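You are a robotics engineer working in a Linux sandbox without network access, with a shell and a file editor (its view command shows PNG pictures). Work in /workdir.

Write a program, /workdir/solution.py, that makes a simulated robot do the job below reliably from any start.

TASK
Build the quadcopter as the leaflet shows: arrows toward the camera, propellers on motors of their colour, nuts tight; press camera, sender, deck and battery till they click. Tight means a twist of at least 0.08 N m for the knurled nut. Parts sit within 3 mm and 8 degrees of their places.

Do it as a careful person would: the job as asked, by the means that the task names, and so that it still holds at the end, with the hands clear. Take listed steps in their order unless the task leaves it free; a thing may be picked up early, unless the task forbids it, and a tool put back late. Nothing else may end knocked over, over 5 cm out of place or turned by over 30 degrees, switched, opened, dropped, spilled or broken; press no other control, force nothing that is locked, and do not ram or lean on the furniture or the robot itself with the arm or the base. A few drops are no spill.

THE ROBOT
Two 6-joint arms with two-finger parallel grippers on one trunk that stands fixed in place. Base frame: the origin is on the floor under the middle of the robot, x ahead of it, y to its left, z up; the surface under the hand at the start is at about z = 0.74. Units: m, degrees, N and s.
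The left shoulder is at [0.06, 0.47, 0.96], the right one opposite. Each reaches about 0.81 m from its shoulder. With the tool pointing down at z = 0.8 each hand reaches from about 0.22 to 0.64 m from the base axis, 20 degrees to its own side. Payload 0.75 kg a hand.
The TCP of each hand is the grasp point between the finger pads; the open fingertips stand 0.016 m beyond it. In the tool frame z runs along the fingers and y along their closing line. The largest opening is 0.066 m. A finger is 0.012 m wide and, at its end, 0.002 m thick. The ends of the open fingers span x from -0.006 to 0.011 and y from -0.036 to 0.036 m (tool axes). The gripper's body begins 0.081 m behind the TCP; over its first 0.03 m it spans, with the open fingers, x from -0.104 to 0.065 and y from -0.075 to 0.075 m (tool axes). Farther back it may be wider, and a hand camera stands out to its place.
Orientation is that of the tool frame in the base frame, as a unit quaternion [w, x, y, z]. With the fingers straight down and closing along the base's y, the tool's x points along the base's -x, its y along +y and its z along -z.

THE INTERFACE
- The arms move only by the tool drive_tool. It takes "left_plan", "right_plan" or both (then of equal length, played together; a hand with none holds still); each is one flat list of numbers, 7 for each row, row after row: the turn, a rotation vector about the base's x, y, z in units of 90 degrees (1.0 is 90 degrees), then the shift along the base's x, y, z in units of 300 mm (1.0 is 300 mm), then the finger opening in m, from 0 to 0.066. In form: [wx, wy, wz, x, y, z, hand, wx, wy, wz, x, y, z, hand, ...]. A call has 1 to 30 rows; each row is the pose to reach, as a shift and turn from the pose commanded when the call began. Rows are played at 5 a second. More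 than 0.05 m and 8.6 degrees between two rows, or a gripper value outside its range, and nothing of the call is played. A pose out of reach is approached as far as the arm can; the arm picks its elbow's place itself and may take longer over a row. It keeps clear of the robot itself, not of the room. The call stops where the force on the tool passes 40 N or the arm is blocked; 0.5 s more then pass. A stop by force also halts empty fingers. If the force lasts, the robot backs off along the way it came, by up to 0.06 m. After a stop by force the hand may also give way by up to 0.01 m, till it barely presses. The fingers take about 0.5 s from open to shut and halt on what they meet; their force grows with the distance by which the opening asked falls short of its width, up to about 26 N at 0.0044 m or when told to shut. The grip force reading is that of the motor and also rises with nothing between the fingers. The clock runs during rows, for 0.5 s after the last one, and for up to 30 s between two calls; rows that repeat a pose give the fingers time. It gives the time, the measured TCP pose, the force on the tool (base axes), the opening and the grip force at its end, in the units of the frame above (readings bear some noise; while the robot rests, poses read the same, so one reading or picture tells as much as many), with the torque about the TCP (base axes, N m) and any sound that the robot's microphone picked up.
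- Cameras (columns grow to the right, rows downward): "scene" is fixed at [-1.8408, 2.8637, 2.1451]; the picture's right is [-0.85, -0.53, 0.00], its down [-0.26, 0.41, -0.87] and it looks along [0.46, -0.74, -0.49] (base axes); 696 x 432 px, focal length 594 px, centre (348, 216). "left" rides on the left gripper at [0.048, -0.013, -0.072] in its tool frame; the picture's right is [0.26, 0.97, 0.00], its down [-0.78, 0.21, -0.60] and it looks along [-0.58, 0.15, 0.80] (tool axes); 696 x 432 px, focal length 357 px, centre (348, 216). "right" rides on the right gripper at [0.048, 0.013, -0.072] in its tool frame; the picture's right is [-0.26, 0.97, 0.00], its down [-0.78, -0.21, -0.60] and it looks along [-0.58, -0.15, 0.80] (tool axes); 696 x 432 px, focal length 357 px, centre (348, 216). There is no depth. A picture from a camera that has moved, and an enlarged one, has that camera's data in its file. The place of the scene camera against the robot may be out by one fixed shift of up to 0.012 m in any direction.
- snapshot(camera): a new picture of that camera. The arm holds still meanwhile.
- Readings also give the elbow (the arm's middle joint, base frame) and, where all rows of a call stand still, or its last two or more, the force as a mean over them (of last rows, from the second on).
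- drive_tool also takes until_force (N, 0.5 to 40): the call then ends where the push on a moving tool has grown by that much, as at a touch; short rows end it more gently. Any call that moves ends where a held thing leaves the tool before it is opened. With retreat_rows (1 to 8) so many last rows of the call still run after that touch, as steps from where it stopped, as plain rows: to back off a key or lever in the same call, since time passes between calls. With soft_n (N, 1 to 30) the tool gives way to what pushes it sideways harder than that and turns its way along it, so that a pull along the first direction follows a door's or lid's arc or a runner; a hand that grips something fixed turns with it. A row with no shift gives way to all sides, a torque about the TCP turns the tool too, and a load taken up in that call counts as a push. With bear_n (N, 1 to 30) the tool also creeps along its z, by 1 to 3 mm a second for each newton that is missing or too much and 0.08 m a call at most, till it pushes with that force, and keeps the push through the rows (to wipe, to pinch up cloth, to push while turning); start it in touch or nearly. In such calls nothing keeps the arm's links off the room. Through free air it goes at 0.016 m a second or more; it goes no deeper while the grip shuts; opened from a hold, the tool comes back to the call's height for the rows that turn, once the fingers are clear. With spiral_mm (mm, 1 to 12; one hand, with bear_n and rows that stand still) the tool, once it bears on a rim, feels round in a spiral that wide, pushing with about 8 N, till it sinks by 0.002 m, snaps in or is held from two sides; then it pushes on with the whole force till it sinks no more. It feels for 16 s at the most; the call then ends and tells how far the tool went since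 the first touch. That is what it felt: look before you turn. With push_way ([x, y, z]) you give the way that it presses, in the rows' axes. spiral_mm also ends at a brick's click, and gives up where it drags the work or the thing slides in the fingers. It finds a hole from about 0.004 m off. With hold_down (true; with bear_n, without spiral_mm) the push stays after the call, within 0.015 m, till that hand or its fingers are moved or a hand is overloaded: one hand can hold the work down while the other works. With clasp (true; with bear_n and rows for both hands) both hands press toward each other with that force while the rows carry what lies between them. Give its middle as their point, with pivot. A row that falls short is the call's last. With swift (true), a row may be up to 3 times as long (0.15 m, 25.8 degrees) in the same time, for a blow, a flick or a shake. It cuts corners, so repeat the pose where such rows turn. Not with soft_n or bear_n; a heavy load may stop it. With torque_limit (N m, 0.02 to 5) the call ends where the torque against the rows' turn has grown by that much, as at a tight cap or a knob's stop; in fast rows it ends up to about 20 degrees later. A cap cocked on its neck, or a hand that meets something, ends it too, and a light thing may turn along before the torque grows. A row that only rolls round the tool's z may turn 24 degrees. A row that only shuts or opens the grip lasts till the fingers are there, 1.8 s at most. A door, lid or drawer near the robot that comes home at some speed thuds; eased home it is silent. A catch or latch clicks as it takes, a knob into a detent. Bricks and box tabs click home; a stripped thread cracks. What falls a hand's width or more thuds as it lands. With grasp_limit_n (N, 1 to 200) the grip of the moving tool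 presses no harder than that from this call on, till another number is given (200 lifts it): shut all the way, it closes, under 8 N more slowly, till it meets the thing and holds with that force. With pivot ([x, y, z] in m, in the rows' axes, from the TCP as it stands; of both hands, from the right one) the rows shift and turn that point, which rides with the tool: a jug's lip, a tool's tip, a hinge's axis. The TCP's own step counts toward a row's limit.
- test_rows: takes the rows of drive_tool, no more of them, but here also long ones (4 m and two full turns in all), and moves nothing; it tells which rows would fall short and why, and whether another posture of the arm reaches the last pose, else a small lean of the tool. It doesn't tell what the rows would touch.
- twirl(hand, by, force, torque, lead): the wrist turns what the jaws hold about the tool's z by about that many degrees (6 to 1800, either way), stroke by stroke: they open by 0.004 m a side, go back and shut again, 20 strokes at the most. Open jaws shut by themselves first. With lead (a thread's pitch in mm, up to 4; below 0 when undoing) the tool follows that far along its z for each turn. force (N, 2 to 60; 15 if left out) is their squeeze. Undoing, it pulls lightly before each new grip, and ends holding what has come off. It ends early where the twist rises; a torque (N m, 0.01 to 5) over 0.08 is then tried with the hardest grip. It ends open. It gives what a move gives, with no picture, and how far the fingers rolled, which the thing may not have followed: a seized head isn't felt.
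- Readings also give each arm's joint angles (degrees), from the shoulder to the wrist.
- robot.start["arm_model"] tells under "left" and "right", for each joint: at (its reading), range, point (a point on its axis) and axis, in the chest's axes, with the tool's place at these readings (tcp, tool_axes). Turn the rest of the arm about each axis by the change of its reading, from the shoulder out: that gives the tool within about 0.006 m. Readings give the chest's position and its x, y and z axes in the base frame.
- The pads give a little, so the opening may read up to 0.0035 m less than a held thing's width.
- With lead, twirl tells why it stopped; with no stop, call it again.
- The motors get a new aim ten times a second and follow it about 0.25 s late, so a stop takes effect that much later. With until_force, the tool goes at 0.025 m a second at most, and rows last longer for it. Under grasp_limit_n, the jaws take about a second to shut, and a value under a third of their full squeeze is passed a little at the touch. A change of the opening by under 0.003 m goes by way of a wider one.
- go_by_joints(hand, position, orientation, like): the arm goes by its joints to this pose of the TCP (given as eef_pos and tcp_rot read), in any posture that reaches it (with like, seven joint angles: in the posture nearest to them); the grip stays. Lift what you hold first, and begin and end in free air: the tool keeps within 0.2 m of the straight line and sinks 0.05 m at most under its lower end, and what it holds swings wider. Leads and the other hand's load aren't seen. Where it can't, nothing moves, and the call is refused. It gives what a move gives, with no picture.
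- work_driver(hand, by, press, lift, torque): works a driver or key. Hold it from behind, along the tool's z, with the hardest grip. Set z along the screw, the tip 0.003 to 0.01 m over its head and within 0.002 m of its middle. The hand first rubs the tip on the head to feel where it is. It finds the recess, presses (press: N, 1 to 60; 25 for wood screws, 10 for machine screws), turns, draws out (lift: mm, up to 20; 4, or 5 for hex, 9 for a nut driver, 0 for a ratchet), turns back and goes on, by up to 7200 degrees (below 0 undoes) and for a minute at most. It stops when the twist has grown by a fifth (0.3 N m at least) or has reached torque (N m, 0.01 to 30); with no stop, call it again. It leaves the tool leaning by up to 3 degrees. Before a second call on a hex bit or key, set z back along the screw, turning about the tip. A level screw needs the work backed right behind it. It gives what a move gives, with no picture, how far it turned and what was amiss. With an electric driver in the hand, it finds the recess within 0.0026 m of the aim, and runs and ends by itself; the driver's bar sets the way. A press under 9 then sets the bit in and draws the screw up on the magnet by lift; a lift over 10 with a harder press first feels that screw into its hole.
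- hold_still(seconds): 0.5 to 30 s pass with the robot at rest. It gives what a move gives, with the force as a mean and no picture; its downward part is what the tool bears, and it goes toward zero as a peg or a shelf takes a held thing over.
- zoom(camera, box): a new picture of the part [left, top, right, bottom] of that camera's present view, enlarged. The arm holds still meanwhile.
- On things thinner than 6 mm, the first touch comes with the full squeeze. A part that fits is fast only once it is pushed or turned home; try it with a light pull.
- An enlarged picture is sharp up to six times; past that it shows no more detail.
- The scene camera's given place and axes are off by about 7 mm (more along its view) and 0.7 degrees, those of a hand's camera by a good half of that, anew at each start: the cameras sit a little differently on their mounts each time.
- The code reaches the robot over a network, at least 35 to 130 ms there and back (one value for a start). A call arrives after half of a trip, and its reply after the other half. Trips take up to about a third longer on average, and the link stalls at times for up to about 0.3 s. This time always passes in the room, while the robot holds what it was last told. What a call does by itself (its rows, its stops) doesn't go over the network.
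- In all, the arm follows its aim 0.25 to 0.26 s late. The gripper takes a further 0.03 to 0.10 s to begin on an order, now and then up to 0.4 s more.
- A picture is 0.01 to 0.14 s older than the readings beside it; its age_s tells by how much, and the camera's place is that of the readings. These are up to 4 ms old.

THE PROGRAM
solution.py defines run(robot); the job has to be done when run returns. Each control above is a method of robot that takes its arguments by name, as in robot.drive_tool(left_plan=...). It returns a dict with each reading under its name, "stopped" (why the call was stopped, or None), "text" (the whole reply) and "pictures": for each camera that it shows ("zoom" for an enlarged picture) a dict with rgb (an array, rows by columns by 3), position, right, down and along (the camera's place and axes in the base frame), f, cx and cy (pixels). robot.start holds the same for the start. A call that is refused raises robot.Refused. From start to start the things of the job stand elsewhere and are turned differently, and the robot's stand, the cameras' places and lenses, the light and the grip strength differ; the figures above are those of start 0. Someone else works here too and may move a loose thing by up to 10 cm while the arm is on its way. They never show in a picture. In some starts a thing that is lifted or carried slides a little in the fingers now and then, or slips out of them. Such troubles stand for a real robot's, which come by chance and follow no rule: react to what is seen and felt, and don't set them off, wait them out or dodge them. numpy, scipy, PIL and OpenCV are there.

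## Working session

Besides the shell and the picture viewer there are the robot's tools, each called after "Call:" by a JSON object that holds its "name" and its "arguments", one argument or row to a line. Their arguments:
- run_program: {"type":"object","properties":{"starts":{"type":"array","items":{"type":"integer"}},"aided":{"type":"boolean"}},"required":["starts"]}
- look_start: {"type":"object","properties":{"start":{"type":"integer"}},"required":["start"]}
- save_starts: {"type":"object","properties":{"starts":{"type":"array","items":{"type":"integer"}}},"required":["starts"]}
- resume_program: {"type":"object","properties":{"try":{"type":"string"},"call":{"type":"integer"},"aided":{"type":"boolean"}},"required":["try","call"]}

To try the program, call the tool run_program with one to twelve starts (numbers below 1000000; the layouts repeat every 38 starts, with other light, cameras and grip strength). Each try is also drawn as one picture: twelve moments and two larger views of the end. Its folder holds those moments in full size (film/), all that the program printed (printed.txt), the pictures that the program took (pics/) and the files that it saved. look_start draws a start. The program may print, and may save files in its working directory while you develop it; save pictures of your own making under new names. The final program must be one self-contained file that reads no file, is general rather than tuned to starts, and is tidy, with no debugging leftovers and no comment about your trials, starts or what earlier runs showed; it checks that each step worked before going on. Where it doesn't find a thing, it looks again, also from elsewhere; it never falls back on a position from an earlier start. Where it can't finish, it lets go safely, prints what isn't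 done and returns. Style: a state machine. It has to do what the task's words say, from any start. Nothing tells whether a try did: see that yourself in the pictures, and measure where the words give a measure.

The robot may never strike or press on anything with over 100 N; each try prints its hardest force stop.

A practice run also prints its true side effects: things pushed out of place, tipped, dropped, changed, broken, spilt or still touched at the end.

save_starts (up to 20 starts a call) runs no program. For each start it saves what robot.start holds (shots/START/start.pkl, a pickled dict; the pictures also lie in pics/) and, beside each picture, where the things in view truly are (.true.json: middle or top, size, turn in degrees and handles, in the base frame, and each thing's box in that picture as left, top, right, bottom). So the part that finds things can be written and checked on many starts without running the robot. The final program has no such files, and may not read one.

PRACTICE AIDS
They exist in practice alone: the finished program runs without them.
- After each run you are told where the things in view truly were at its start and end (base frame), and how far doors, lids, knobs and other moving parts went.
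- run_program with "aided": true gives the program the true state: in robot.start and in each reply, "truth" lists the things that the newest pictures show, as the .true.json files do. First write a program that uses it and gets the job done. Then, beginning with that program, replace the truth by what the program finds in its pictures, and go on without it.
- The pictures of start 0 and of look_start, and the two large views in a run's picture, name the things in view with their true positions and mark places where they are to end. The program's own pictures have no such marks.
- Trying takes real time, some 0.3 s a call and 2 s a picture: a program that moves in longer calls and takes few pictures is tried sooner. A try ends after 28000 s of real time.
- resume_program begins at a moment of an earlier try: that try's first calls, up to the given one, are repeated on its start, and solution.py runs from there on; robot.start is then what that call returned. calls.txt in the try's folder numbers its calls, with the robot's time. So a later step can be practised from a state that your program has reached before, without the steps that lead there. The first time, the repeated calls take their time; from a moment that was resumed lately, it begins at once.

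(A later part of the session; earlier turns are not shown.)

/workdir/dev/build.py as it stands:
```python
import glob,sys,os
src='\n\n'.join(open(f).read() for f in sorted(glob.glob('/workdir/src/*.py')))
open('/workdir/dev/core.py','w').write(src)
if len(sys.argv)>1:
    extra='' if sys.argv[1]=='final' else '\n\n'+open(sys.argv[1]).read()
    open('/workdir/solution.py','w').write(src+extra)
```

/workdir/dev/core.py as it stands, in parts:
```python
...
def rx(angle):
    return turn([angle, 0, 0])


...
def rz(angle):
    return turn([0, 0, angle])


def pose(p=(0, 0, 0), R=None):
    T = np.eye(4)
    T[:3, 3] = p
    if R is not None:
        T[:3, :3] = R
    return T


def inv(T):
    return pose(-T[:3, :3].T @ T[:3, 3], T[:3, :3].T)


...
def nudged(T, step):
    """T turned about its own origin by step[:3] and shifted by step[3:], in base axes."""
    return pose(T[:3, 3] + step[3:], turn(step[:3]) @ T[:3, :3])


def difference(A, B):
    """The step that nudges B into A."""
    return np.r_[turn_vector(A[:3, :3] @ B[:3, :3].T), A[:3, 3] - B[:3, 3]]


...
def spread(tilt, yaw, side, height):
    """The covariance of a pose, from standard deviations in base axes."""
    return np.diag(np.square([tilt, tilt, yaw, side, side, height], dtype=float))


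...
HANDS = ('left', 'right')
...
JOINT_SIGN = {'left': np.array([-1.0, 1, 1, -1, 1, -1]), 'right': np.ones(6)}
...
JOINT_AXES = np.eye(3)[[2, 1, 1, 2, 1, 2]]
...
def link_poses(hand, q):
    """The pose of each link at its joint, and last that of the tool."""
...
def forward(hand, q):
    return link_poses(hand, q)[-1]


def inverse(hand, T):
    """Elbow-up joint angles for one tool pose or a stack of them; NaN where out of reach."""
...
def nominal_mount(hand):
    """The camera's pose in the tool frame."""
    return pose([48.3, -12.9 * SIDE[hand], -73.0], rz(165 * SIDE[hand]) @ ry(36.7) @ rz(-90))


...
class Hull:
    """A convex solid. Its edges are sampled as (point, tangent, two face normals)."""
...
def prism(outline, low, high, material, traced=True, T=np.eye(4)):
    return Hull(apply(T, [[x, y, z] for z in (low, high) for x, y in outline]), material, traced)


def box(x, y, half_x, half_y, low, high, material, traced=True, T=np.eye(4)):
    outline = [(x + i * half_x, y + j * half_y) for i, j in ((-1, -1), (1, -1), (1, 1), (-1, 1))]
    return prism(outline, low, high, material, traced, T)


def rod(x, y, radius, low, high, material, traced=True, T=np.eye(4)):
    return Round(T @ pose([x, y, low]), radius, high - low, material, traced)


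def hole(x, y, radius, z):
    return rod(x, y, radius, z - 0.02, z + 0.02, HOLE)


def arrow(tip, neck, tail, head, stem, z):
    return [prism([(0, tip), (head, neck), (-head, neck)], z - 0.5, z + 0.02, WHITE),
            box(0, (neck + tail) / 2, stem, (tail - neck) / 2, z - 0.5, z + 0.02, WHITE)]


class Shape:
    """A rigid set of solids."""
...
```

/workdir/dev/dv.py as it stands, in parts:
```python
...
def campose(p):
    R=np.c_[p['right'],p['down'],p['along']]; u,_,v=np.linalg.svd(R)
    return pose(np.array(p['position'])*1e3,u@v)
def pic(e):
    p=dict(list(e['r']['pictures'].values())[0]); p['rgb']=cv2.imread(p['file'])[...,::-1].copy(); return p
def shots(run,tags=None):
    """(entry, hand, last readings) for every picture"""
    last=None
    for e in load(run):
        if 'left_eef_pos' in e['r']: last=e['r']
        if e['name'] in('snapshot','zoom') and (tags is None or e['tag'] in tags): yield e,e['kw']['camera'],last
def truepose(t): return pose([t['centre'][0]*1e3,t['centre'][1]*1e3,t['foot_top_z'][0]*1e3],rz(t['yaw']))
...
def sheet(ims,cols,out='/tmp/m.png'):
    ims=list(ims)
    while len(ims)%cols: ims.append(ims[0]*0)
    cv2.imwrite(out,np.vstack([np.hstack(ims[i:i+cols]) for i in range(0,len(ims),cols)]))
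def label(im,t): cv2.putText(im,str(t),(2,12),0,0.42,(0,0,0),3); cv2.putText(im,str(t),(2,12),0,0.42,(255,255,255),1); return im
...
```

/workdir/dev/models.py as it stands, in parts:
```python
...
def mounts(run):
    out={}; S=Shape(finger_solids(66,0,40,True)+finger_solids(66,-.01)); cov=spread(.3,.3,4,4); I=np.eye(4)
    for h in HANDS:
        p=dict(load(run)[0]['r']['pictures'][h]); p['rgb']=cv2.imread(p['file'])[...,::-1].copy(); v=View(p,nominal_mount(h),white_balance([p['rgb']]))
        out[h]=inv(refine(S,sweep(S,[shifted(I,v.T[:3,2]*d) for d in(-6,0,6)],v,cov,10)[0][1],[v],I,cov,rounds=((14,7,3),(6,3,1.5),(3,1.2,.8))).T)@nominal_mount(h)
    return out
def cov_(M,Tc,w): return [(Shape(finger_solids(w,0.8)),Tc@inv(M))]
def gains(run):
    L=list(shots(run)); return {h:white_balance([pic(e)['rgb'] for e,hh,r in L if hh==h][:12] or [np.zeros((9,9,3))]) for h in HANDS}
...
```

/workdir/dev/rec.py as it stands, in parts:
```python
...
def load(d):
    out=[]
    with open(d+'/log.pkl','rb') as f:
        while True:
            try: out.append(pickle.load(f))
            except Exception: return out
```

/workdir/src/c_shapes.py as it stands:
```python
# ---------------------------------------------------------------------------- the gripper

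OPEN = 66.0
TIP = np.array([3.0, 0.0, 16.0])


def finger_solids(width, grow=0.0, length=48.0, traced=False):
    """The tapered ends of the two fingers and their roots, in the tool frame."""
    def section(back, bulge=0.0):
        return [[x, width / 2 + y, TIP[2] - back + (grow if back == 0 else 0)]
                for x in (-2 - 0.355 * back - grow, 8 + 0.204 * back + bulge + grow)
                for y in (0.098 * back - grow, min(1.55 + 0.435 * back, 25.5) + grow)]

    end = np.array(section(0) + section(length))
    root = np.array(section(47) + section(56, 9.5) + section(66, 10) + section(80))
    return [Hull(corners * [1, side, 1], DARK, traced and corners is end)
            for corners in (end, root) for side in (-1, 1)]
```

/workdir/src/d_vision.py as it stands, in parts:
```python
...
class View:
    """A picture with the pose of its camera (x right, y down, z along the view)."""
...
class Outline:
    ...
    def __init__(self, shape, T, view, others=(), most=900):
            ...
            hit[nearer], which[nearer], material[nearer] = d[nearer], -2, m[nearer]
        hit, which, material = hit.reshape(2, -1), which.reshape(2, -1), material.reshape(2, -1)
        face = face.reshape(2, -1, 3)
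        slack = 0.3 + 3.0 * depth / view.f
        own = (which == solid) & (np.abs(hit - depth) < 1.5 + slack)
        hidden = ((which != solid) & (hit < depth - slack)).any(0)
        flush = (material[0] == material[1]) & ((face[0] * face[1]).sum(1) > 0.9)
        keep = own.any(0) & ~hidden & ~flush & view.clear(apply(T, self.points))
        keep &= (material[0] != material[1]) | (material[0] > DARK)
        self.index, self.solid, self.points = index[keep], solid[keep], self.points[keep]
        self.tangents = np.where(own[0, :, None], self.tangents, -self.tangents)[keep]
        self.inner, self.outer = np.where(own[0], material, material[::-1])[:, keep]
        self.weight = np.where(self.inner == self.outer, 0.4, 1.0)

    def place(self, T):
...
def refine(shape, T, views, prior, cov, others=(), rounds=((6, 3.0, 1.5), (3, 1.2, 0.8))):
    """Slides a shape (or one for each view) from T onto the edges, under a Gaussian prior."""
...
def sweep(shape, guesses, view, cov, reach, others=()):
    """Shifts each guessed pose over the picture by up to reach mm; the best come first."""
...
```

View /tmp/m2.png

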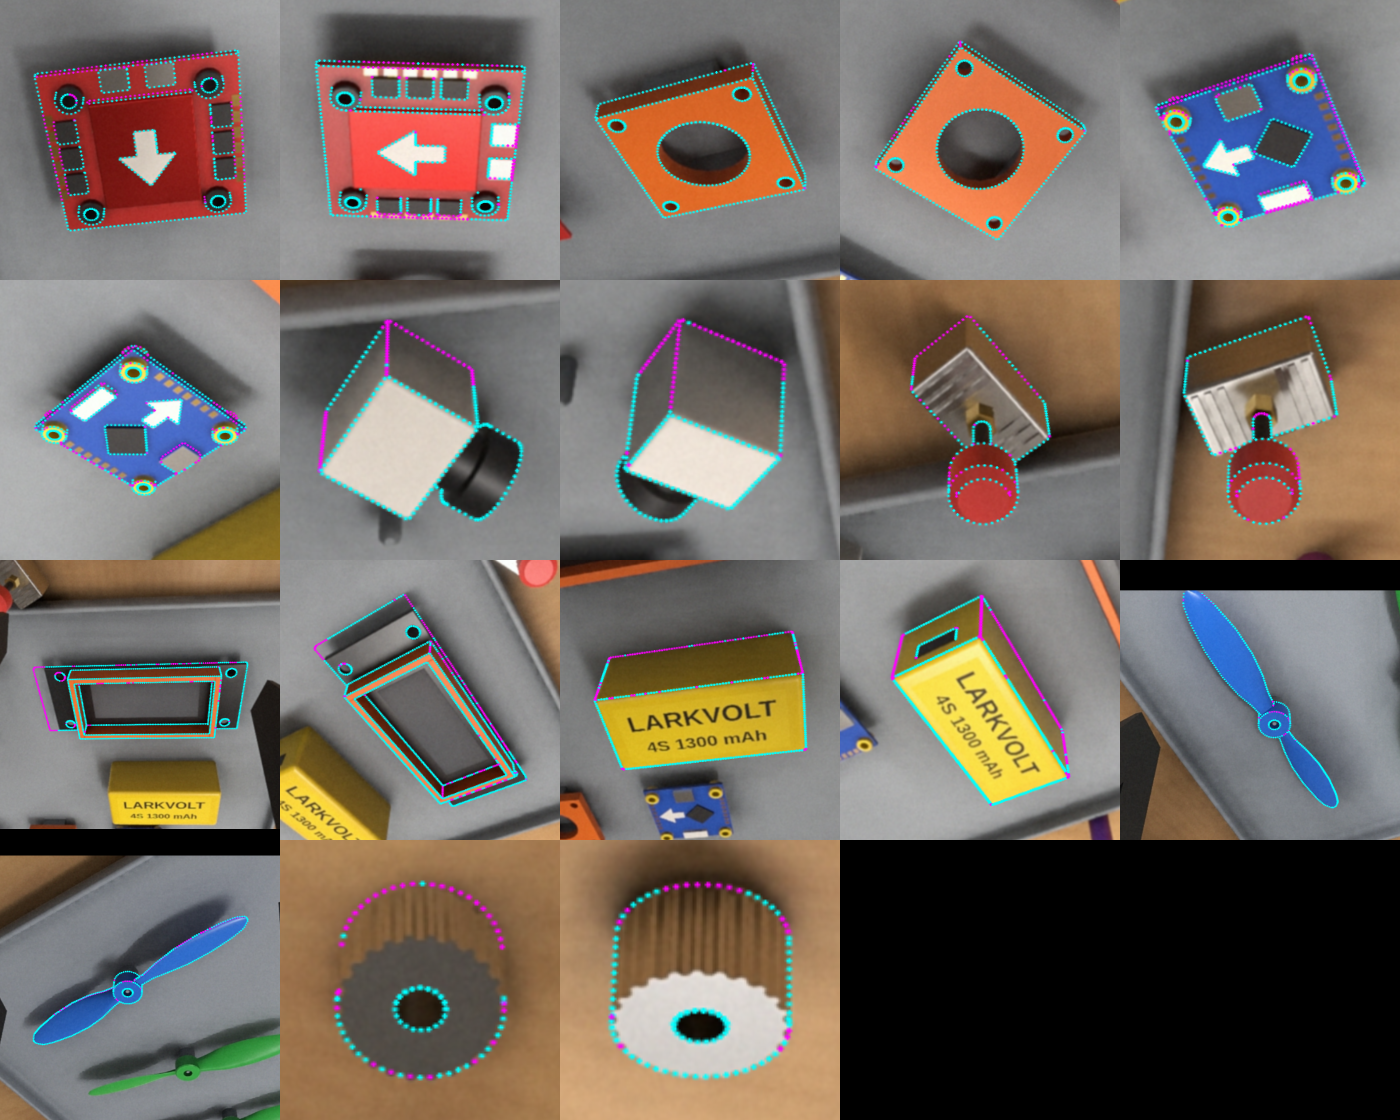

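```bash
cd /workdir
cat >> src/c_shapes.py <<'E'


# ---------------------------------------------------------------------------- the kit

CORNERS = ((-1, -1), (1, -1), (1, 1), (-1, 1))
PLATE, MOTOR_TOP = 11.0, 30.0
STACK_PINS = [(15.25 * i, 15.25 * j) for i, j in CORNERS]
DECK_PINS = [(17.0 * i, 46.0 * j) for i, j in CORNERS]
MOTORS = [(82.0 * i, 82.0 * j) for i, j in CORNERS]
MOTOR_COLOURS = (BLUE, GREEN, BLUE, GREEN)


def fence(y, half_x, half_y, wall, low, high, material):
    return [solid for i in (-1, 1) for solid in (
        box(i * (half_x + wall / 2), y, wall / 2, half_y, low, high, material),
        box(0, y + i * (half_y + wall / 2), half_x + wall, wall / 2, low, high, material))]


def carbon(outline, low, high, T=np.eye(4)):
    """A carbon plate: its sides mirror the table, so only its top face is traced."""
    return [prism(outline, high - 0.1, high, DARK, T=T),
            prism(outline, low, high - 0.1, METAL, False, T)]


def frame_solids(colours):
    half = [(15, -77), (23.9, -52), (23.9, 52), (16, 76)]
    solids = carbon(half + [(-x, y) for x, y in half], 6, PLATE)
    for (x, y), colour in zip(MOTORS, colours):
        solids += carbon([(20, 6.9), (20, -6.9), (105, -6.9), (105, 6.9)], 6, 10.8,
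                         pose(R=rz(np.degrees(np.arctan2(y, x)))))
        solids += [rod(x, y, 15.3, 10.7, 10.8, DARK), rod(x, y, 15.3, 6, 10.7, METAL, False),
                   rod(x, y, 13.9, 10.8, 26.4, METAL, False), rod(x, y, 13.9, 26.4, 28.9, colour),
                   rod(x, y, 13, 28.4, MOTOR_TOP, colour), rod(x, y, 2.4, MOTOR_TOP, 46, METAL)]
        solids += [box(9, 0, 2.47, 2.08, 29.6, MOTOR_TOP + 0.02, DARK,
                       T=pose([x, y, 0], rz(60 * k))) for k in range(6)]
    solids += [rod(x, y, 1.45, PLATE, 30.7, METAL) for x, y in STACK_PINS]
    solids += [rod(x, y, 1.95, PLATE, 44, METAL) for x, y in DECK_PINS]
    solids += fence(-64, 9.95, 8.45, 2.4, PLATE, 14.8, ORANGE)
    solids += [box(11.55 * i, -64, 0.8, 7.9, 14.6, 18.8, ORANGE) for i in (-1, 1)]
    solids += fence(64, 12.45, 7.45, 2.1, PLATE, 15.9, GREY)
    return solids + arrow(-40.75, -33.9, -28.7, 5.5, 1.95, PLATE)


def grommets(material):
    return [solid for x, y in STACK_PINS
            for solid in (rod(x, y, 3.1, 0, 5.65, material), hole(x, y, 1.7, 5.65))]


def power_board_solids():
    solids = [box(0, 0, 21.95, 20.95, 1.9, 3.55, RED), box(0, 0, 11.55, 13.85, 3.55, 4.9, RED)]
    for i in (-1, 1):
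        solids.append(box(5 * i, 18.1, 3.05, 2.65, 3.3, 3.65, METAL))
        solids += [box(17.5 * i, 7 * k, 2.3, 2.7, 3.3, 4.6, DARK) for k in (-1, 0, 1)]
    return solids + grommets(DARK) + arrow(-9.3, -0.87, 5.6, 6.7, 2.4, 4.9)


def flight_board_solids():
    return [box(0, 0, 18.95, 18.95, 1.95, 3.55, BLUE), box(15, 0, 2.3, 6.1, 3.55, 5.2, WHITE),
            box(0, 0, 5.05, 5.05, 3.55, 4.6, DARK, T=pose([0, 5, 0], rz(45))),
            box(-14.4, 0, 3, 4.2, 3.55, 5.8, METAL),
            *grommets(YELLOW), *arrow(-15.5, -8.4, -3, 5.7, 2.05, 3.55)]


def spacer_solids():
    return [box(0, 0, 19, 19, 0, 5, ORANGE), hole(0, 0, 10.9, 5),
            *[hole(x, y, 1.92, 5) for x, y in STACK_PINS]]


def camera_solids():
    lens = pose([0, 0, 12.2], rx(90))
    return [box(0, 0, 9.45, 7.9, 0, 19.9, WHITE), rod(0, 0, 5.4, 7.9, 12.5, DARK, T=lens),
            rod(0, 0, 6.95, 12.5, 18.1, DARK, T=lens)]


def sender_solids():
    return [box(0, 0, 12, 6.9, 0, 14.3, METAL), rod(0, 0, 3, 14.3, 20, METAL, False),
            rod(0, 0, 1.5, 20, 35.1, DARK), rod(0, 0, 5.55, 35.1, 42.2, RED),
            rod(0, 0, 4.3, 41.7, 44.1, RED)]


def deck_solids():
    return [*carbon([(22 * i, 54 * j) for i, j in CORNERS], 0, 3),
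            *fence(0, 17.9, 36.45, 3, 3, 12, ORANGE), *[hole(x, y, 2.7, 3) for x, y in DECK_PINS]]


def battery_solids():
    return [box(0, 0, 17.2, 35.7, 0.5, 29.6, YELLOW), box(0, -35.6, 7.8, 0.5, 16.3, 24.6, DARK)]


def propeller_solids(colour):
    pitch = 1 if colour == BLUE else -1
    stations = ((6, 3.2, 1.7), (12, 3.7, 2.5), (20, 5.65, 3.0), (30, 6.95, 2.8), (42, 6.9, 2.2),
                (54, 5.3, 1.35), (60, 3.75, 0.85), (63.3, 1.0, 0.1))
    cuts = [[[x, way * pitch * y, 4 + way * z + skin] for way in (-1, 1) for skin in (-0.2, 0.2)]
            for x, y, z in stations]
    return [rod(0, 0, 6.85, 0, 7.9, colour), hole(0, 0, 2.47, 7.9),
            *[Hull(np.array(a + b) * [way, way, 1], colour)
              for way in (-1, 1) for a, b in zip(cuts, cuts[1:])]]


def tube_solids(radius, bore, height, material):
    return [rod(0, 0, radius, 0, height, material), hole(0, 0, bore, height), hole(0, 0, bore, 0)]


SHAPES = {name: Shape(solids) for name, solids in {
    'frame': frame_solids(MOTOR_COLOURS), 'power board': power_board_solids(),
    'spacer': spacer_solids(), 'flight board': flight_board_solids(), 'camera': camera_solids(),
    'sender': sender_solids(), 'standoff': tube_solids(4.95, 2.4, 28, PURPLE),
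    'deck': deck_solids(), 'blue propeller': propeller_solids(BLUE),
    'green propeller': propeller_solids(GREEN), 'nut': tube_solids(8.3, 2.5, 12, METAL),
    'battery': battery_solids()}.items()}
E
python - <<'E'
s=open('/workdir/src/d_vision.py').read()
s=s.replace("""        keep &= (material[0] != material[1]) | (material[0] > DARK)
""","""        keep &= (material != DARK).any(0)
""").replace("""        self.weight = np.where(self.inner == self.outer, 0.4, 1.0)
""","""        lit = np.where(own[0], face @ T[2, :3], face[::-1] @ T[2, :3])[:, keep].clip(0)
        faint = (self.inner == self.outer) | (self.inner == METAL) | (self.inner == WHITE)
        contrast = np.where(self.inner == self.outer, np.abs(lit[0] - lit[1]), lit[0])
        self.weight = np.where(faint, 0.35 + 0.65 * contrast, 1.0)
""")
open('/workdir/src/d_vision.py','w').write(s)
E
python dev/build.py; cat > /tmp/t.py <<'E'
import sys; sys.path.insert(0,'/workdir/dev')
from models import *
F=SHAPES['frame']; obs=[]
for run,tags in (('runs/007_start0',['calib','steps']),('runs/007_start23',['calib','steps']),('runs/007_start29',['calib','steps']),('runs/008_start1',['front','rear','mid','motor'])):
  G=gains(run); M=mounts(run)
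  for e,h,r in shots(run,tags):
    if e['name']=='zoom': continue
    p=pic(e); Tt=campose(p)@inv(nominal_mount(h)); Tc=Tt@M[h]; v=View(p,Tc,G[h],cov_(M[h],Tc,66)); T0=truepose([t for t in e['r']['truth'] if 'frame' in t['name']][0]); cov=spread(3,4,15,8)
    f=max([refine(F,T,[v],T0,cov,rounds=((10,5,2.5),(6,3,1.5),(3,1.2,.8))) for s,T,g in sweep(F,[nudged(T0,[0,0,a,0,0,0]) for a in(-4,0,4)],v,cov,30)[:2]],key=lambda f:f.quality)
    obs.append(dict(run=run,h=h,tag=e['tag'],n=e['n'],Tt=Tt,q=inverse(h,Tt),Z=inv(Tt)@f.T,T0=T0,qual=f.quality,cov=f.cov,T=f.T,r=r))
pickle.dump(obs,open('/tmp/cal.pkl','wb'))
print(np.percentile([o['qual'] for o in obs],[0,5,25,50,100]))
for o in [o for o in obs if o['tag']=='steps' and '23' in o['run']][::5]: print(o['n'],round(o['qual'],2),difference(o['T'],o['T0']),np.sqrt(np.diag(o['cov'])))
E
time python /tmp/t.py
```

```text
[0.23 0.47 0.52 0.6  0.67]
59 0.61 [ 0.98 -0.13 -3.37 -3.5  -1.06 -0.83] [0.06 0.08 0.03 0.1  0.09 0.15]
69 0.62 [ 0.95 -0.17 -3.35 -3.5  -0.81 -0.86] [0.06 0.07 0.03 0.08 0.08 0.13]
79 0.61 [ 0.9  -0.09 -3.35 -3.59 -0.82 -0.83] [0.06 0.07 0.03 0.08 0.08 0.13]
89 0.62 [ 0.95 -0.14 -3.37 -3.46 -0.87 -0.62] [0.07 0.08 0.03 0.1  0.09 0.15]
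99 0.62 [ 0.95 -0.14 -3.37 -3.46 -1.11 -0.64] [0.06 0.07 0.02 0.1  0.09 0.15]
109 0.63 [ 0.96 -0.11 -3.37 -3.46 -0.92 -0.49] [0.07 0.07 0.03 0.1  0.09 0.15]
119 0.61 [ 1.01 -0.11 -3.38 -3.78 -0.99 -0.74] [0.06 0.08 0.02 0.1  0.1  0.15]
129 0.59 [ 1.04 -0.11 -3.37 -3.72 -1.04 -0.67] [0.07 0.08 0.02 0.1  0.1  0.16]
139 0.63 [ 0.94 -0.15 -3.35 -2.98 -0.72 -0.71] [0.07 0.07 0.03 0.09 0.09 0.14]
149 0.61 [ 0.91 -0.12 -3.35 -3.14 -0.72 -0.56] [0.07 0.07 0.03 0.09 0.09 0.15]
159 0.62 [ 0.93 -0.18 -3.36 -3.3  -0.87 -0.7 ] [0.07 0.07 0.03 0.09 0.09 0.14]
169 0.61 [ 0.95 -0.09 -3.38 -3.42 -0.84 -0.59] [0.07 0.08 0.03 0.1  0.09 0.16]
179 0.61 [ 0.9  -0.15 -3.36 -3.25 -1.01 -0.57] [0.07 0.07 0.03 0.09 0.09 0.15]
189 0.61 [ 0.9  -0.1  -3.36 -3.21 -0.69 -0.42] [0.07 0.07 0.03 0.09 0.09 0.15]
199 0.62 [ 0.93 -0.09 -3.35 -3.23 -0.8  -0.42] [0.07 0.07 0.03 0.09 0.09 0.15]
real	1m12.690s
user	1m11.866s
sys	0m0.692s
```

```bash
cd /workdir; cat > /tmp/t.py <<'E'
import sys; sys.path.insert(0,'/workdir/dev')
from models import *
from scipy.optimize import least_squares
obs=pickle.load(open('/tmp/cal.pkl','rb'))
def load_(h,q):
    L=link_poses(h,q); P=np.array([T[:3,3] for T in L]); m=[0,0.8,0.35,0.4,0.15,0.8]; out=[]
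    for i in range(6):
        a=L[i][:3,:3]@JOINT_AXES[i]; out.append(sum(m[j]*np.cross((P[j]+P[j+1])/2-P[i] if j<5 else P[j]-P[i],[0,0,-9.81e-3])@a for j in range(i,6)))
    return np.array(out)
def model(h,o,x,kind):
    q=o['q']; qq=q+x[:6]
    if 'g' in kind: qq=qq+x[6:12]*o['g']
    if 's' in kind: qq=qq+x[12:18]*np.sin(np.radians(q))+x[18:24]*np.cos(np.radians(q))
    if 'l' in kind: qq=qq+x[12:18]*np.radians(q)
    T=forward(h,qq)
    if 'b' in kind: T=pose(SHOULDER[h])@nudged(np.eye(4),x[24:30])@pose(-SHOULDER[h])@T
    if 't' in kind: T=T@nudged(np.eye(4),x[30:36])
    return T
sd=np.r_[[2]*6,[.3]*6,[.5]*12,[.5]*3,[3]*3,[1]*3,[2]*3,.3,.3,.3]
for kind in ('','g','gt','gtb','gts'):
  print('==',kind); R=[]
  for run in sorted({o['run'] for o in obs}):
    for h in HANDS:
        O=[o for o in obs if o['run']==run and o['h']==h and o['tag']!='steps' and o['qual']>0.42]
        if not O: continue
        for o in O: o['g']=load_(h,o['q'])
        def res(x): return np.array([difference(model(h,o,x,kind)@o['Z'],nudged(o['T0'],[0,0,x[-3],x[-2],x[-1],0])) for o in O])
        s=least_squares(lambda x:np.r_[(res(x)/[.15,.15,.1,.4,.4,.4]).ravel(),x/sd],np.zeros(len(sd)),loss='soft_l1',f_scale=2,max_nfev=8)
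        r=res(s.x); R.append(r)
        if kind in('g','gt'): print(run[-3:],h,len(O),1.48*np.median(np.abs(r),0),s.x[:6],s.x[7:11],s.x[30:36] if 't' in kind else '')
  print('all',1.48*np.median(np.abs(np.concatenate(R)),0))
E
time python /tmp/t.py
```

```text
== 
all [0.27 0.17 0.08 0.52 0.64 0.35]
== g
rt0 left 19 [0.21 0.15 0.04 0.39 0.3  0.33] [-0.57  0.14  0.21  1.8  -0.37 -0.93] [-0.   -0.02 -0.17 -0.09] 
rt0 right 13 [0.3  0.45 0.23 1.18 1.62 0.4 ] [ 1.73  0.27 -0.02 -3.93 -0.38 -3.18] [ 0.03 -0.12 -0.01 -0.04] 
t23 left 20 [0.24 0.2  0.05 0.3  0.38 0.17] [ 0.04 -0.03  0.38 -0.21 -0.64 -2.5 ] [-0.02  0.01 -0.04 -0.21] 
t23 right 20 [2.75 1.46 2.16 6.42 2.86 1.34] [ 0.59 -0.01 -0.15  0.57 -0.34  0.26] [ 0.15 -0.59  0.06 -0.02] 
t29 left 20 [2.27 0.37 4.51 3.57 2.34 1.26] [-0.09 -0.05 -0.09 -0.77 -0.27 -0.54] [ 0.06 -0.27  0.02 -0.04] 
t29 right 20 [0.15 0.08 0.06 0.22 0.39 0.29] [ 1.09  0.61  0.32 -3.62  0.1   0.26] [-0.02 -0.14  0.02  0.03] 
rt1 right 25 [0.18 0.2  0.06 0.38 0.43 0.3 ] [-0.18 -0.03  0.02  0.62 -0.11 -3.04] [-0.02  0.04  0.3   0.08] 
all [0.3  0.24 0.12 0.54 0.55 0.35]
== gt
rt0 left 19 [0.16 0.14 0.04 0.17 0.31 0.33] [-0.56  0.18 -0.1   1.81 -0.35 -0.69] [ 0.    0.04 -0.18  0.06] [ 0.05 -0.03 -0.16  0.62  0.2  -0.34]
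rt0 right 13 [0.42 0.48 0.14 0.65 1.08 1.3 ] [ 1.92  0.29 -0.04 -4.37 -1.04 -1.91] [-0.    0.03  0.25  0.14] [-0.24  0.25 -1.88  0.04  0.34 -0.02]
t23 left 20 [0.24 0.15 0.14 0.44 0.46 0.23] [ 0.07  0.02  0.02 -0.26 -0.49 -1.15] [-0.02  0.06  0.06 -0.08] [ 0.13  0.02 -1.15  0.13  0.07 -0.  ]
t23 right 20 [2.71 1.37 2.   7.   2.84 1.46] [ 0.57 -0.01 -0.15  0.52 -0.32  0.21] [ 0.16 -0.6   0.05 -0.02] [-0.03 -0.02  0.21 -0.    0.    0.01]
t29 left 20 [2.   0.52 3.31 3.2  1.92 1.11] [-0.08 -0.05 -0.1  -0.8  -0.37 -0.61] [ 0.06 -0.28  0.04 -0.05] [-0.08  0.06 -0.61  0.06  0.02 -0.  ]
t29 right 20 [0.14 0.1  0.04 0.32 0.29 0.31] [ 1.09  0.54  0.34 -3.61  0.11  0.2 ] [-0.02 -0.14  0.02  0.1 ] [-0.09 -0.02  0.05  0.37 -0.34  0.13]
rt1 right 25 [0.12 0.08 0.04 0.19 0.25 0.36] [-0.23 -0.03 -0.1   0.69 -0.07 -1.65] [-0.01  0.06  0.35 -0.04] [-0.16 -0.01 -1.57  0.42 -0.03 -0.08]
all [0.3  0.21 0.13 0.42 0.48 0.49]
== gtb
all [0.23 0.2  0.14 0.45 0.46 0.32]
== gts
all [0.24 0.25 0.1  0.61 0.41 0.37]
real	0m48.599s
user	0m48.339s
sys	0m0.128s
```

```bash
cd /workdir; sed -i "s/,loss='soft_l1',f_scale=2,max_nfev=8)/,method='lm',max_nfev=200)/; s/for kind in ('','g','gt','gtb','gts')/for kind in ('','t','gt','gtb','gts','tk')/; s/if kind in('g','gt')/if kind in('gt','tk')/; s/    if 'l' in kind: qq=qq+x\[12:18\]\*np.radians(q)/    if 'k' in kind: qq=qq+x[6:12]*np.tanh(o['g']\/0.05)/" /tmp/t.py; time python /tmp/t.py
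cat > /tmp/t2.py <<'E'
import sys; sys.path.insert(0,'/workdir/dev')
from dv import *
L=load('runs/008_start23'); S=[]
for e in L:
    if e['tag']!='fric' and not(e['name']=='go_by_joints'): continue
    k=e['kw']; r=e['r']
    if e['name']=='go_by_joints':
        h=k['hand']; o=k['orientation']; C=pose(np.array(k['position'])*1e3,Rotation.from_quat(o[1:]+o[:1]).as_matrix()); S.append([])
    else:
        row=np.array(k[h+'_plan'][-7:]); C=nudged(C,row[:6]*[90,90,90,300,300,300])
    o=r[h+'_tcp_rot']; T=pose(np.array(r[h+'_eef_pos'])*1e3,Rotation.from_quat(o[1:]+o[:1]).as_matrix())
    S[-1].append(np.r_[inverse(h,C),inverse(h,T),np.array(r[h+'_joint angles'])[[0,1,3,4,5,6]]*JOINT_SIGN[h]])
S=[np.array(s) for s in S if len(s)>50]; pickle.dump(S,open('/tmp/fric.pkl','wb'))
ims=[]
for s in S:
    print((s[:,6:12]-s[:,12:]).std(0),(s[:,6:12]-s[:,12:]).mean(0))
    for j in range(6):
        im=np.full((250,250,3),255,np.uint8); x=s[:,j]-s[0,j]; y=s[:,6+j]-s[:,j]; y0=round(y.mean(),1)
        for g in np.arange(-1,1.1,.5): cv2.line(im,(0,int(125-g*110)),(250,int(125-g*110)),(200,200,200))
        P=np.c_[125+x*30,125-(y-y0)*110].astype(np.int32); cv2.polylines(im,[P],False,(255,150,150)); [cv2.circle(im,tuple(map(int,p)),1,(0,0,200),-1) for p in P]; ims.append(label(im,f'q{j+1} {y0} at {s[0,j]:.0f}'))
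sheet(ims,6)
E
python /tmp/t2.py
```

```text
== 
all [0.2  0.17 0.08 0.46 0.5  0.31]
== t
all [0.16 0.13 0.07 0.25 0.31 0.31]
== gt
rt0 left 19 [0.18 0.14 0.05 0.16 0.31 0.33] [-0.56  0.21 -0.13  1.82 -0.34 -0.68] [ 0.    0.04 -0.2   0.05] [ 0.06 -0.03 -0.17  0.63  0.23 -0.43]
rt0 right 13 [0.15 0.12 0.07 0.17 0.19 0.44] [ 1.58  0.3  -0.28 -3.77 -0.82 -3.67] [0.01 0.02 0.05 0.19] [-0.03  0.14 -0.92  0.45 -0.12 -0.17]
t23 left 20 [0.12 0.1  0.04 0.22 0.24 0.15] [ 0.03 -0.17  0.33 -0.15 -0.61 -2.12] [ 0.01 -0.01 -0.02 -0.06] [ 0.2  -0.02 -0.53  0.39  0.29 -0.14]
t23 right 20 [0.28 0.2  0.06 0.42 0.72 0.44] [ 0.96 -2.19  0.37  0.44 -3.96  1.72] [ 0.12  0.32  1.   -0.21] [-0.09 -0.03  0.43  0.89  0.09  2.06]
t29 left 20 [0.11 0.17 0.08 0.46 0.54 0.26] [-0.33 -1.58  1.26 -0.79 -2.89 -2.6 ] [ 0.09  0.02  0.61 -0.04] [ 0.12 -0.03 -0.65  0.91  0.51  0.64]
t29 right 20 [0.13 0.1  0.04 0.25 0.29 0.31] [ 1.09  0.54  0.2  -3.63  0.06  0.17] [-0.02 -0.11  0.    0.23] [-0.1   0.01  0.04  0.37 -0.24  0.02]
rt1 right 25 [0.11 0.08 0.06 0.19 0.3  0.35] [-0.24 -0.01 -0.13  0.69 -0.07 -2.58] [-0.01  0.06  0.4  -0.05] [-0.17 -0.02 -0.64  0.43 -0.05 -0.09]
all [0.13 0.12 0.06 0.26 0.3  0.29]
== gtb
all [0.11 0.08 0.05 0.18 0.22 0.23]
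== gts
all [0.14 0.12 0.06 0.22 0.25 0.27]
== tk
rt0 left 19 [0.17 0.16 0.04 0.2  0.34 0.39] [-0.56  0.22  0.01  1.82 -0.33 -0.67] [ 0.    0.   -0.04  0.01] [ 0.06 -0.03 -0.17  0.63  0.25 -0.38]
rt0 right 13 [0.16 0.12 0.08 0.23 0.2  0.46] [ 1.58  0.44 -0.21 -3.77 -0.96 -3.68] [ 0.01 -0.    0.    0.18] [-0.02  0.12 -0.92  0.43 -0.13 -0.4 ]
t23 left 20 [0.12 0.1  0.04 0.26 0.2  0.13] [ 0.03 -0.09  0.27 -0.16 -0.61 -2.12] [-0.    0.01 -0.01 -0.01] [ 0.19 -0.02 -0.53  0.41  0.29 -0.23]
t23 right 20 [0.23 0.2  0.08 0.54 0.84 0.75] [ 0.95 -0.67  1.09  0.47 -3.76  1.76] [-0.02  0.02  0.2  -0.11] [-0.06 -0.09  0.44  0.53  0.11  0.9 ]
t29 left 20 [0.16 0.18 0.1  0.49 0.65 0.41] [-0.32 -0.73  1.21 -0.8  -2.74 -2.61] [-0.02  0.03  0.11 -0.2 ] [ 0.09 -0.05 -0.65  0.75  0.51  0.25]
t29 right 20 [0.12 0.06 0.05 0.24 0.34 0.23] [ 1.09  0.25 -0.06 -3.62  0.    0.15] [ 0.01 -0.    0.02  0.03] [-0.1   0.02  0.04  0.35 -0.24  0.24]
rt1 right 25 [0.13 0.1  0.06 0.15 0.25 0.45] [-0.24 -0.09  0.06  0.68 -0.04 -2.59] [-0.    0.    0.05 -0.  ] [-0.17 -0.01 -0.65  0.41 -0.07 -0.01]
all [0.15 0.13 0.07 0.24 0.28 0.32]
[0.04 0.06 0.1  0.06 0.09 0.06] [-0.   -0.01  0.04 -0.   -0.08  0.05]
[0.04 0.04 0.05 0.06 0.07 0.08] [ 0.01  0.01  0.01 -0.06 -0.03  0.1 ]
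[0.04 0.07 0.12 0.06 0.11 0.08] [-0.    0.01  0.    0.01 -0.05 -0.05]
real	0m52.001s
user	0m51.861s
sys	0m0.112s
```

View /tmp/m.png

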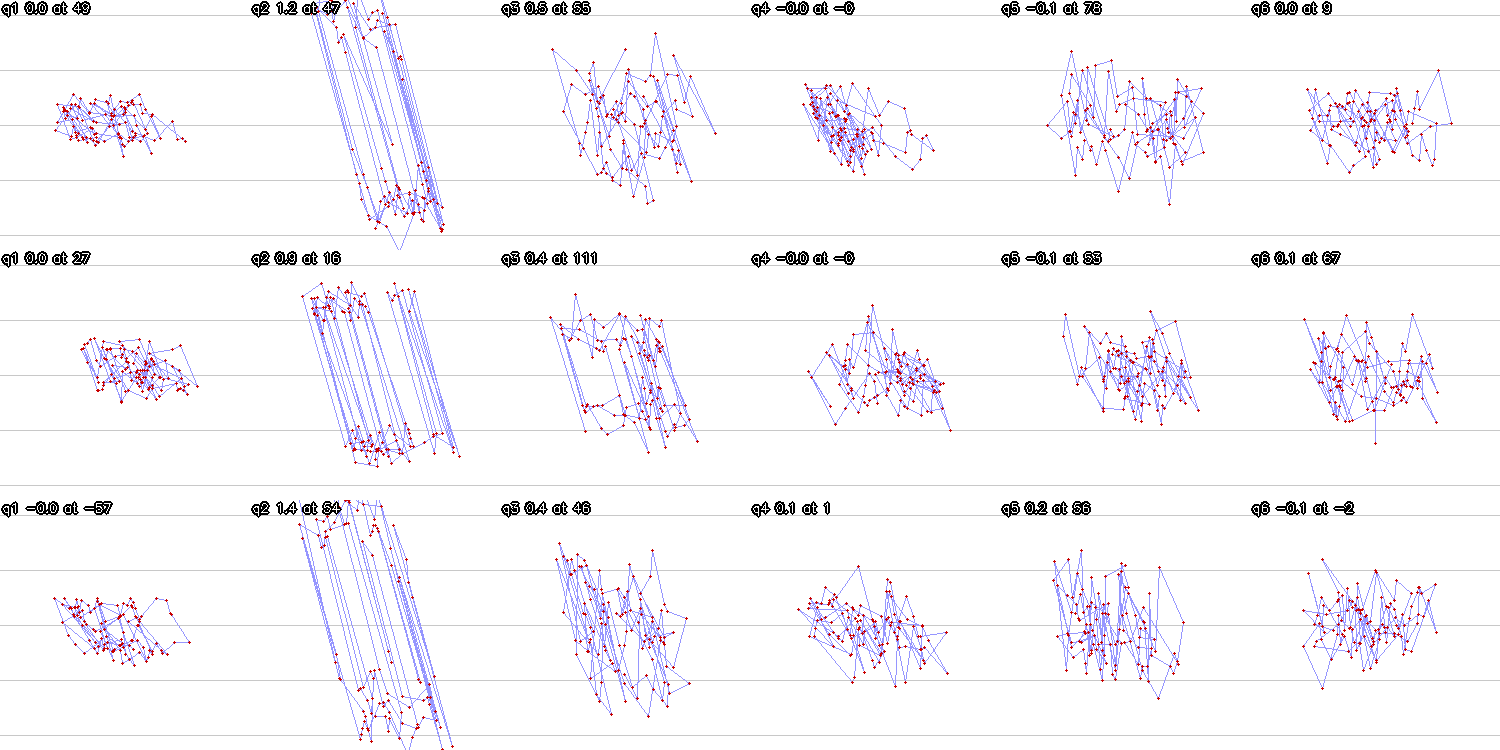

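```bash
cd /workdir
cat > /tmp/t2.py <<'E'
import sys; sys.path.insert(0,'/workdir/dev')
from dv import *
def series(run,tag):
  S=[]
  for e in load(run):
    if not(e['name']=='go_by_joints' or (e['tag']==tag and e['name']=='drive_tool')): continue
    k=e['kw']; r=e['r']
    if e['name']=='go_by_joints':
        h=k['hand']; o=k['orientation']; C=pose(np.array(k['position'])*1e3,Rotation.from_quat(o[1:]+o[:1]).as_matrix()); S.append([])
    else:
        row=np.array(k[h+'_plan'][-7:]); C=nudged(C,row[:6]*[90,90,90,300,300,300])
    q=np.array(r[h+'_joint angles'])[[0,1,3,4,5,6]]*JOINT_SIGN[h]; L=link_poses(h,q); F=np.array(r[h+'_contact_force']); M=np.array(r[h+'_wrist_torque'])
    tau=[(np.cross((L[6][:3,3]-L[i][:3,3])/1e3,F)+M)@(L[i][:3,:3]@JOINT_AXES[i]) for i in range(6)]
    S[-1].append(np.r_[inverse(h,C),q,tau])
  return [np.array(s) for s in S if len(s)>50]
ims=[]
for s in (series('runs/008_start23','fric')[0][:70],series('runs/007_start29','steps')[1]):
  for j in (0,1,2,4):
    im=np.full((230,750,3),255,np.uint8); y0=s[:,j].mean(); off=(s[:,6+j]-s[:,j]).mean(); k=105/np.abs(s[:,j]-y0).max()
    for y,c in((s[:,j]-y0,(255,0,0)),(s[:,6+j]-y0-off,(0,0,255))):
        P=np.c_[5+np.arange(len(s))*10,115-y*k].astype(np.int32); cv2.polylines(im,[P],False,c); [cv2.circle(im,tuple(map(int,p)),2,c,-1) for p in P]
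    ims.append(label(im,f'q{j+1} half range {115/k:.2f}'))
  for j in range(6):
    d=s[:,6+j]-s[:,j]; a=np.polyfit(s[:,12+j],d,1); print(j,a,d.std().round(3),(d-np.polyval(a,s[:,12+j])).std().round(3),s[:,12+j].std().round(2))
sheet([ims[i//2+4*(i%2)] for i in range(8)],2)
E
python /tmp/t2.py
```

```text
0 [0.01 0.01] 0.13 0.13 0.26
1 [0.42 1.11] 0.815 0.757 0.72
2 [0.14 0.5 ] 0.349 0.298 1.29
3 [ 0.45 -0.03] 0.205 0.2 0.1
4 [ 0.05 -0.  ] 0.218 0.211 1.08
5 [ 0.33 -0.04] 0.17 0.17 0.02
0 [0.03 0.01] 0.112 0.112 0.28
1 [0.24 0.97] 0.489 0.469 0.58
2 [0.32 0.47] 0.371 0.14 1.08
3 [ 0.09 -0.12] 0.1 0.1 0.08
4 [-0.3   0.07] 0.209 0.117 0.57
5 [-1.55  0.08] 0.153 0.147 0.03
```

View /tmp/m.png

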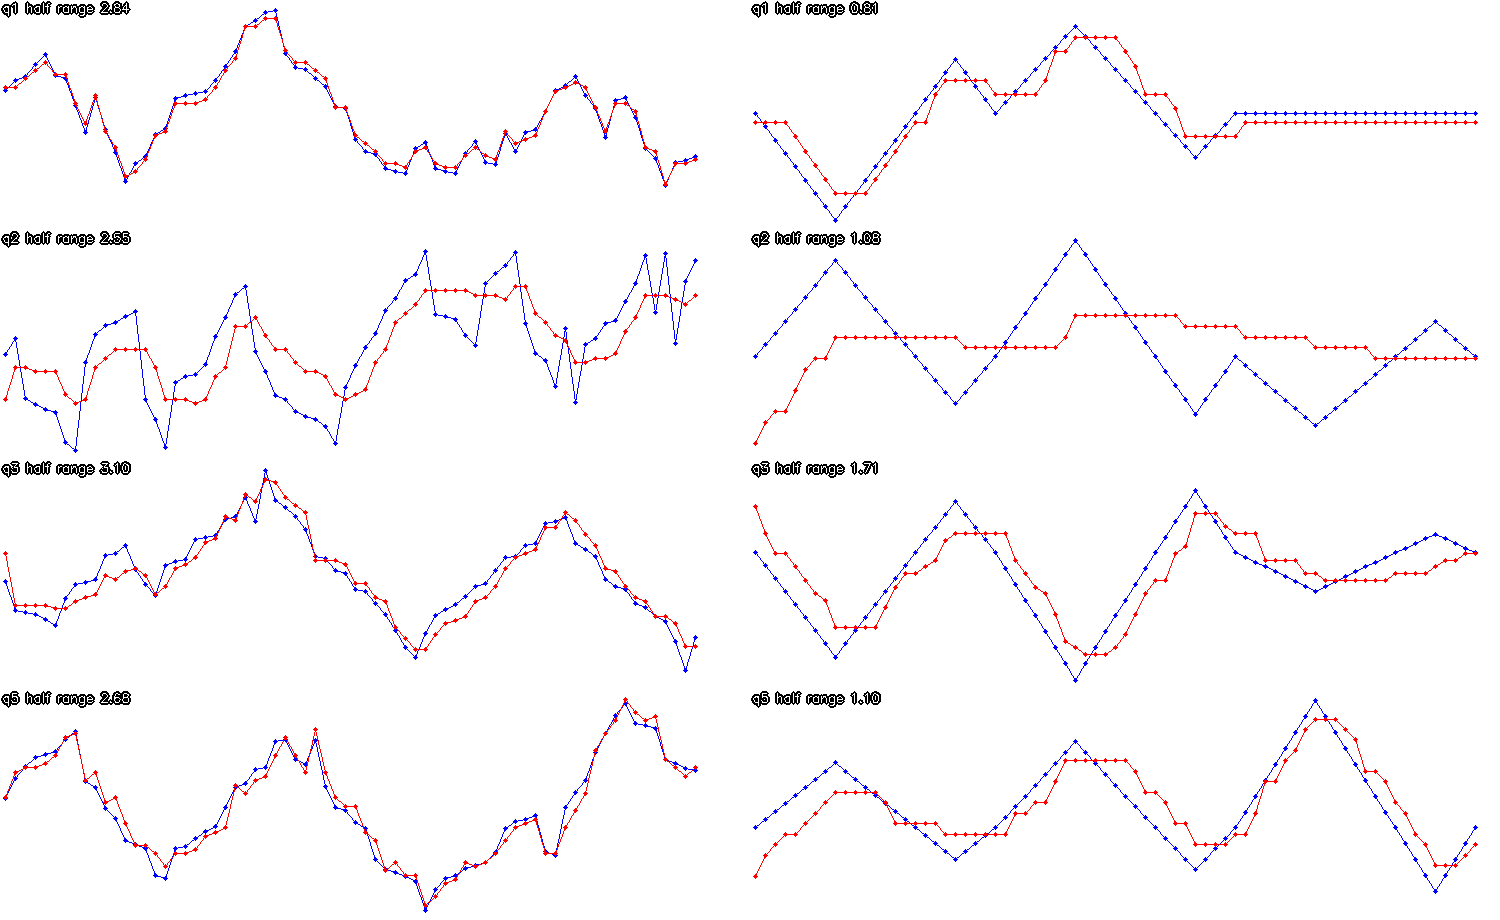

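```bash
cd /workdir
cat > /tmp/t2.py <<'E'
import sys; sys.path.insert(0,'/workdir/dev')
from dv import *
def lever(h,q):
    L=link_poses(h,q); P=np.array([T[:3,3] for T in L]); m=np.array([0,0.8,0.35,0.4,0.15,0.8]); C=(P[:-1]+P[1:])/2; C[5]=P[5]
    return np.array([np.cross(m[i:]@(C[i:]-P[i]),[0,0,-9.81e-3])@(L[i][:3,:3]@JOINT_AXES[i]) for i in range(6)])
for run in ('007_start0','007_start23','007_start29','008_start0','008_start1'):
  D={h:[] for h in HANDS}; last=None
  for e in load('runs/'+run):
    r=e['r']; k=e['kw']
    if e['name']=='go_by_joints':
        h=k['hand']; o=k['orientation']; C=pose(np.array(k['position'])*1e3,Rotation.from_quat(o[1:]+o[:1]).as_matrix())
        q=np.array(r[h+'_joint angles'])[[0,1,3,4,5,6]]*JOINT_SIGN[h]; q0=np.array(last[h+'_joint angles'])[[0,1,3,4,5,6]]*JOINT_SIGN[h]
        if np.abs(q-inverse(h,C)).max()<4: D[h].append((q-inverse(h,C),q-q0,lever(h,q)))
    if 'left_eef_pos' in r: last=r
  for h in HANDS:
    if len(D[h])<15: continue
    e,d,g=map(np.array,zip(*D[h])); out=''
    for j in range(6):
        m=np.abs(d[:,j])>2; s=np.sign(d[m,j]); A=np.c_[g[m,j],-s,-s*g[m,j]] if j==1 else np.c_[g[m,j],-s] if j in(2,3,4) else np.c_[-s]
        x=np.linalg.lstsq(A,e[m,j],rcond=None)[0]; out+=f' {np.round(x,3).tolist()} {np.std(e[m,j]-A@x):.2f}|'
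    print(run,h,out,g[:,1].mean().round(1))
E
python /tmp/t2.py
```

```text
007_start0 left  [0.066] 0.18| [0.144, 0.37, 0.059] 0.12| [0.112, 0.399] 0.26| [0.891, 0.168] 0.15| [0.18, 0.219] 0.25| [0.209] 0.18| 7.4
007_start0 right  [0.054] 0.17| [0.139, 0.347, 0.063] 0.12| [0.106, 0.434] 0.23| [0.441, 0.225] 0.17| [0.659, 0.228] 0.17| [0.212] 0.14| 8.3
007_start23 left  [0.034] 0.16| [0.142, 0.396, 0.057] 0.09| [0.104, 0.418] 0.19| [0.714, 0.142] 0.21| [0.161, 0.267] 0.18| [0.147] 0.21| 7.8
007_start23 right  [0.042] 0.14| [0.141, 0.402, 0.055] 0.10| [0.105, 0.456] 0.18| [0.582, 0.137] 0.17| [0.198, 0.139] 0.19| [0.253] 0.13| 7.7
007_start29 left  [0.031] 0.17| [0.141, 0.085, 0.099] 0.08| [0.111, 0.506] 0.16| [0.664, 0.207] 0.22| [0.354, 0.256] 0.17| [0.194] 0.22| 7.7
007_start29 right  [0.054] 0.16| [0.14, 0.17, 0.081] 0.14| [0.111, 0.476] 0.23| [0.599, 0.176] 0.21| [0.185, 0.201] 0.22| [0.234] 0.16| 8.1
008_start0 left  [0.154] 0.09| [0.136, 0.286, 0.066] 0.10| [0.123, 0.385] 0.16| [1.346, 0.161] 0.14| [0.784, 0.232] 0.19| [0.327] 0.25| 6.7
008_start1 right  [0.101] 0.11| [0.143, 0.246, 0.071] 0.10| [0.096, 0.442] 0.14| [1.164, 0.144] 0.16| [0.284, 0.198] 0.15| [0.308] 0.19| 7.3
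```

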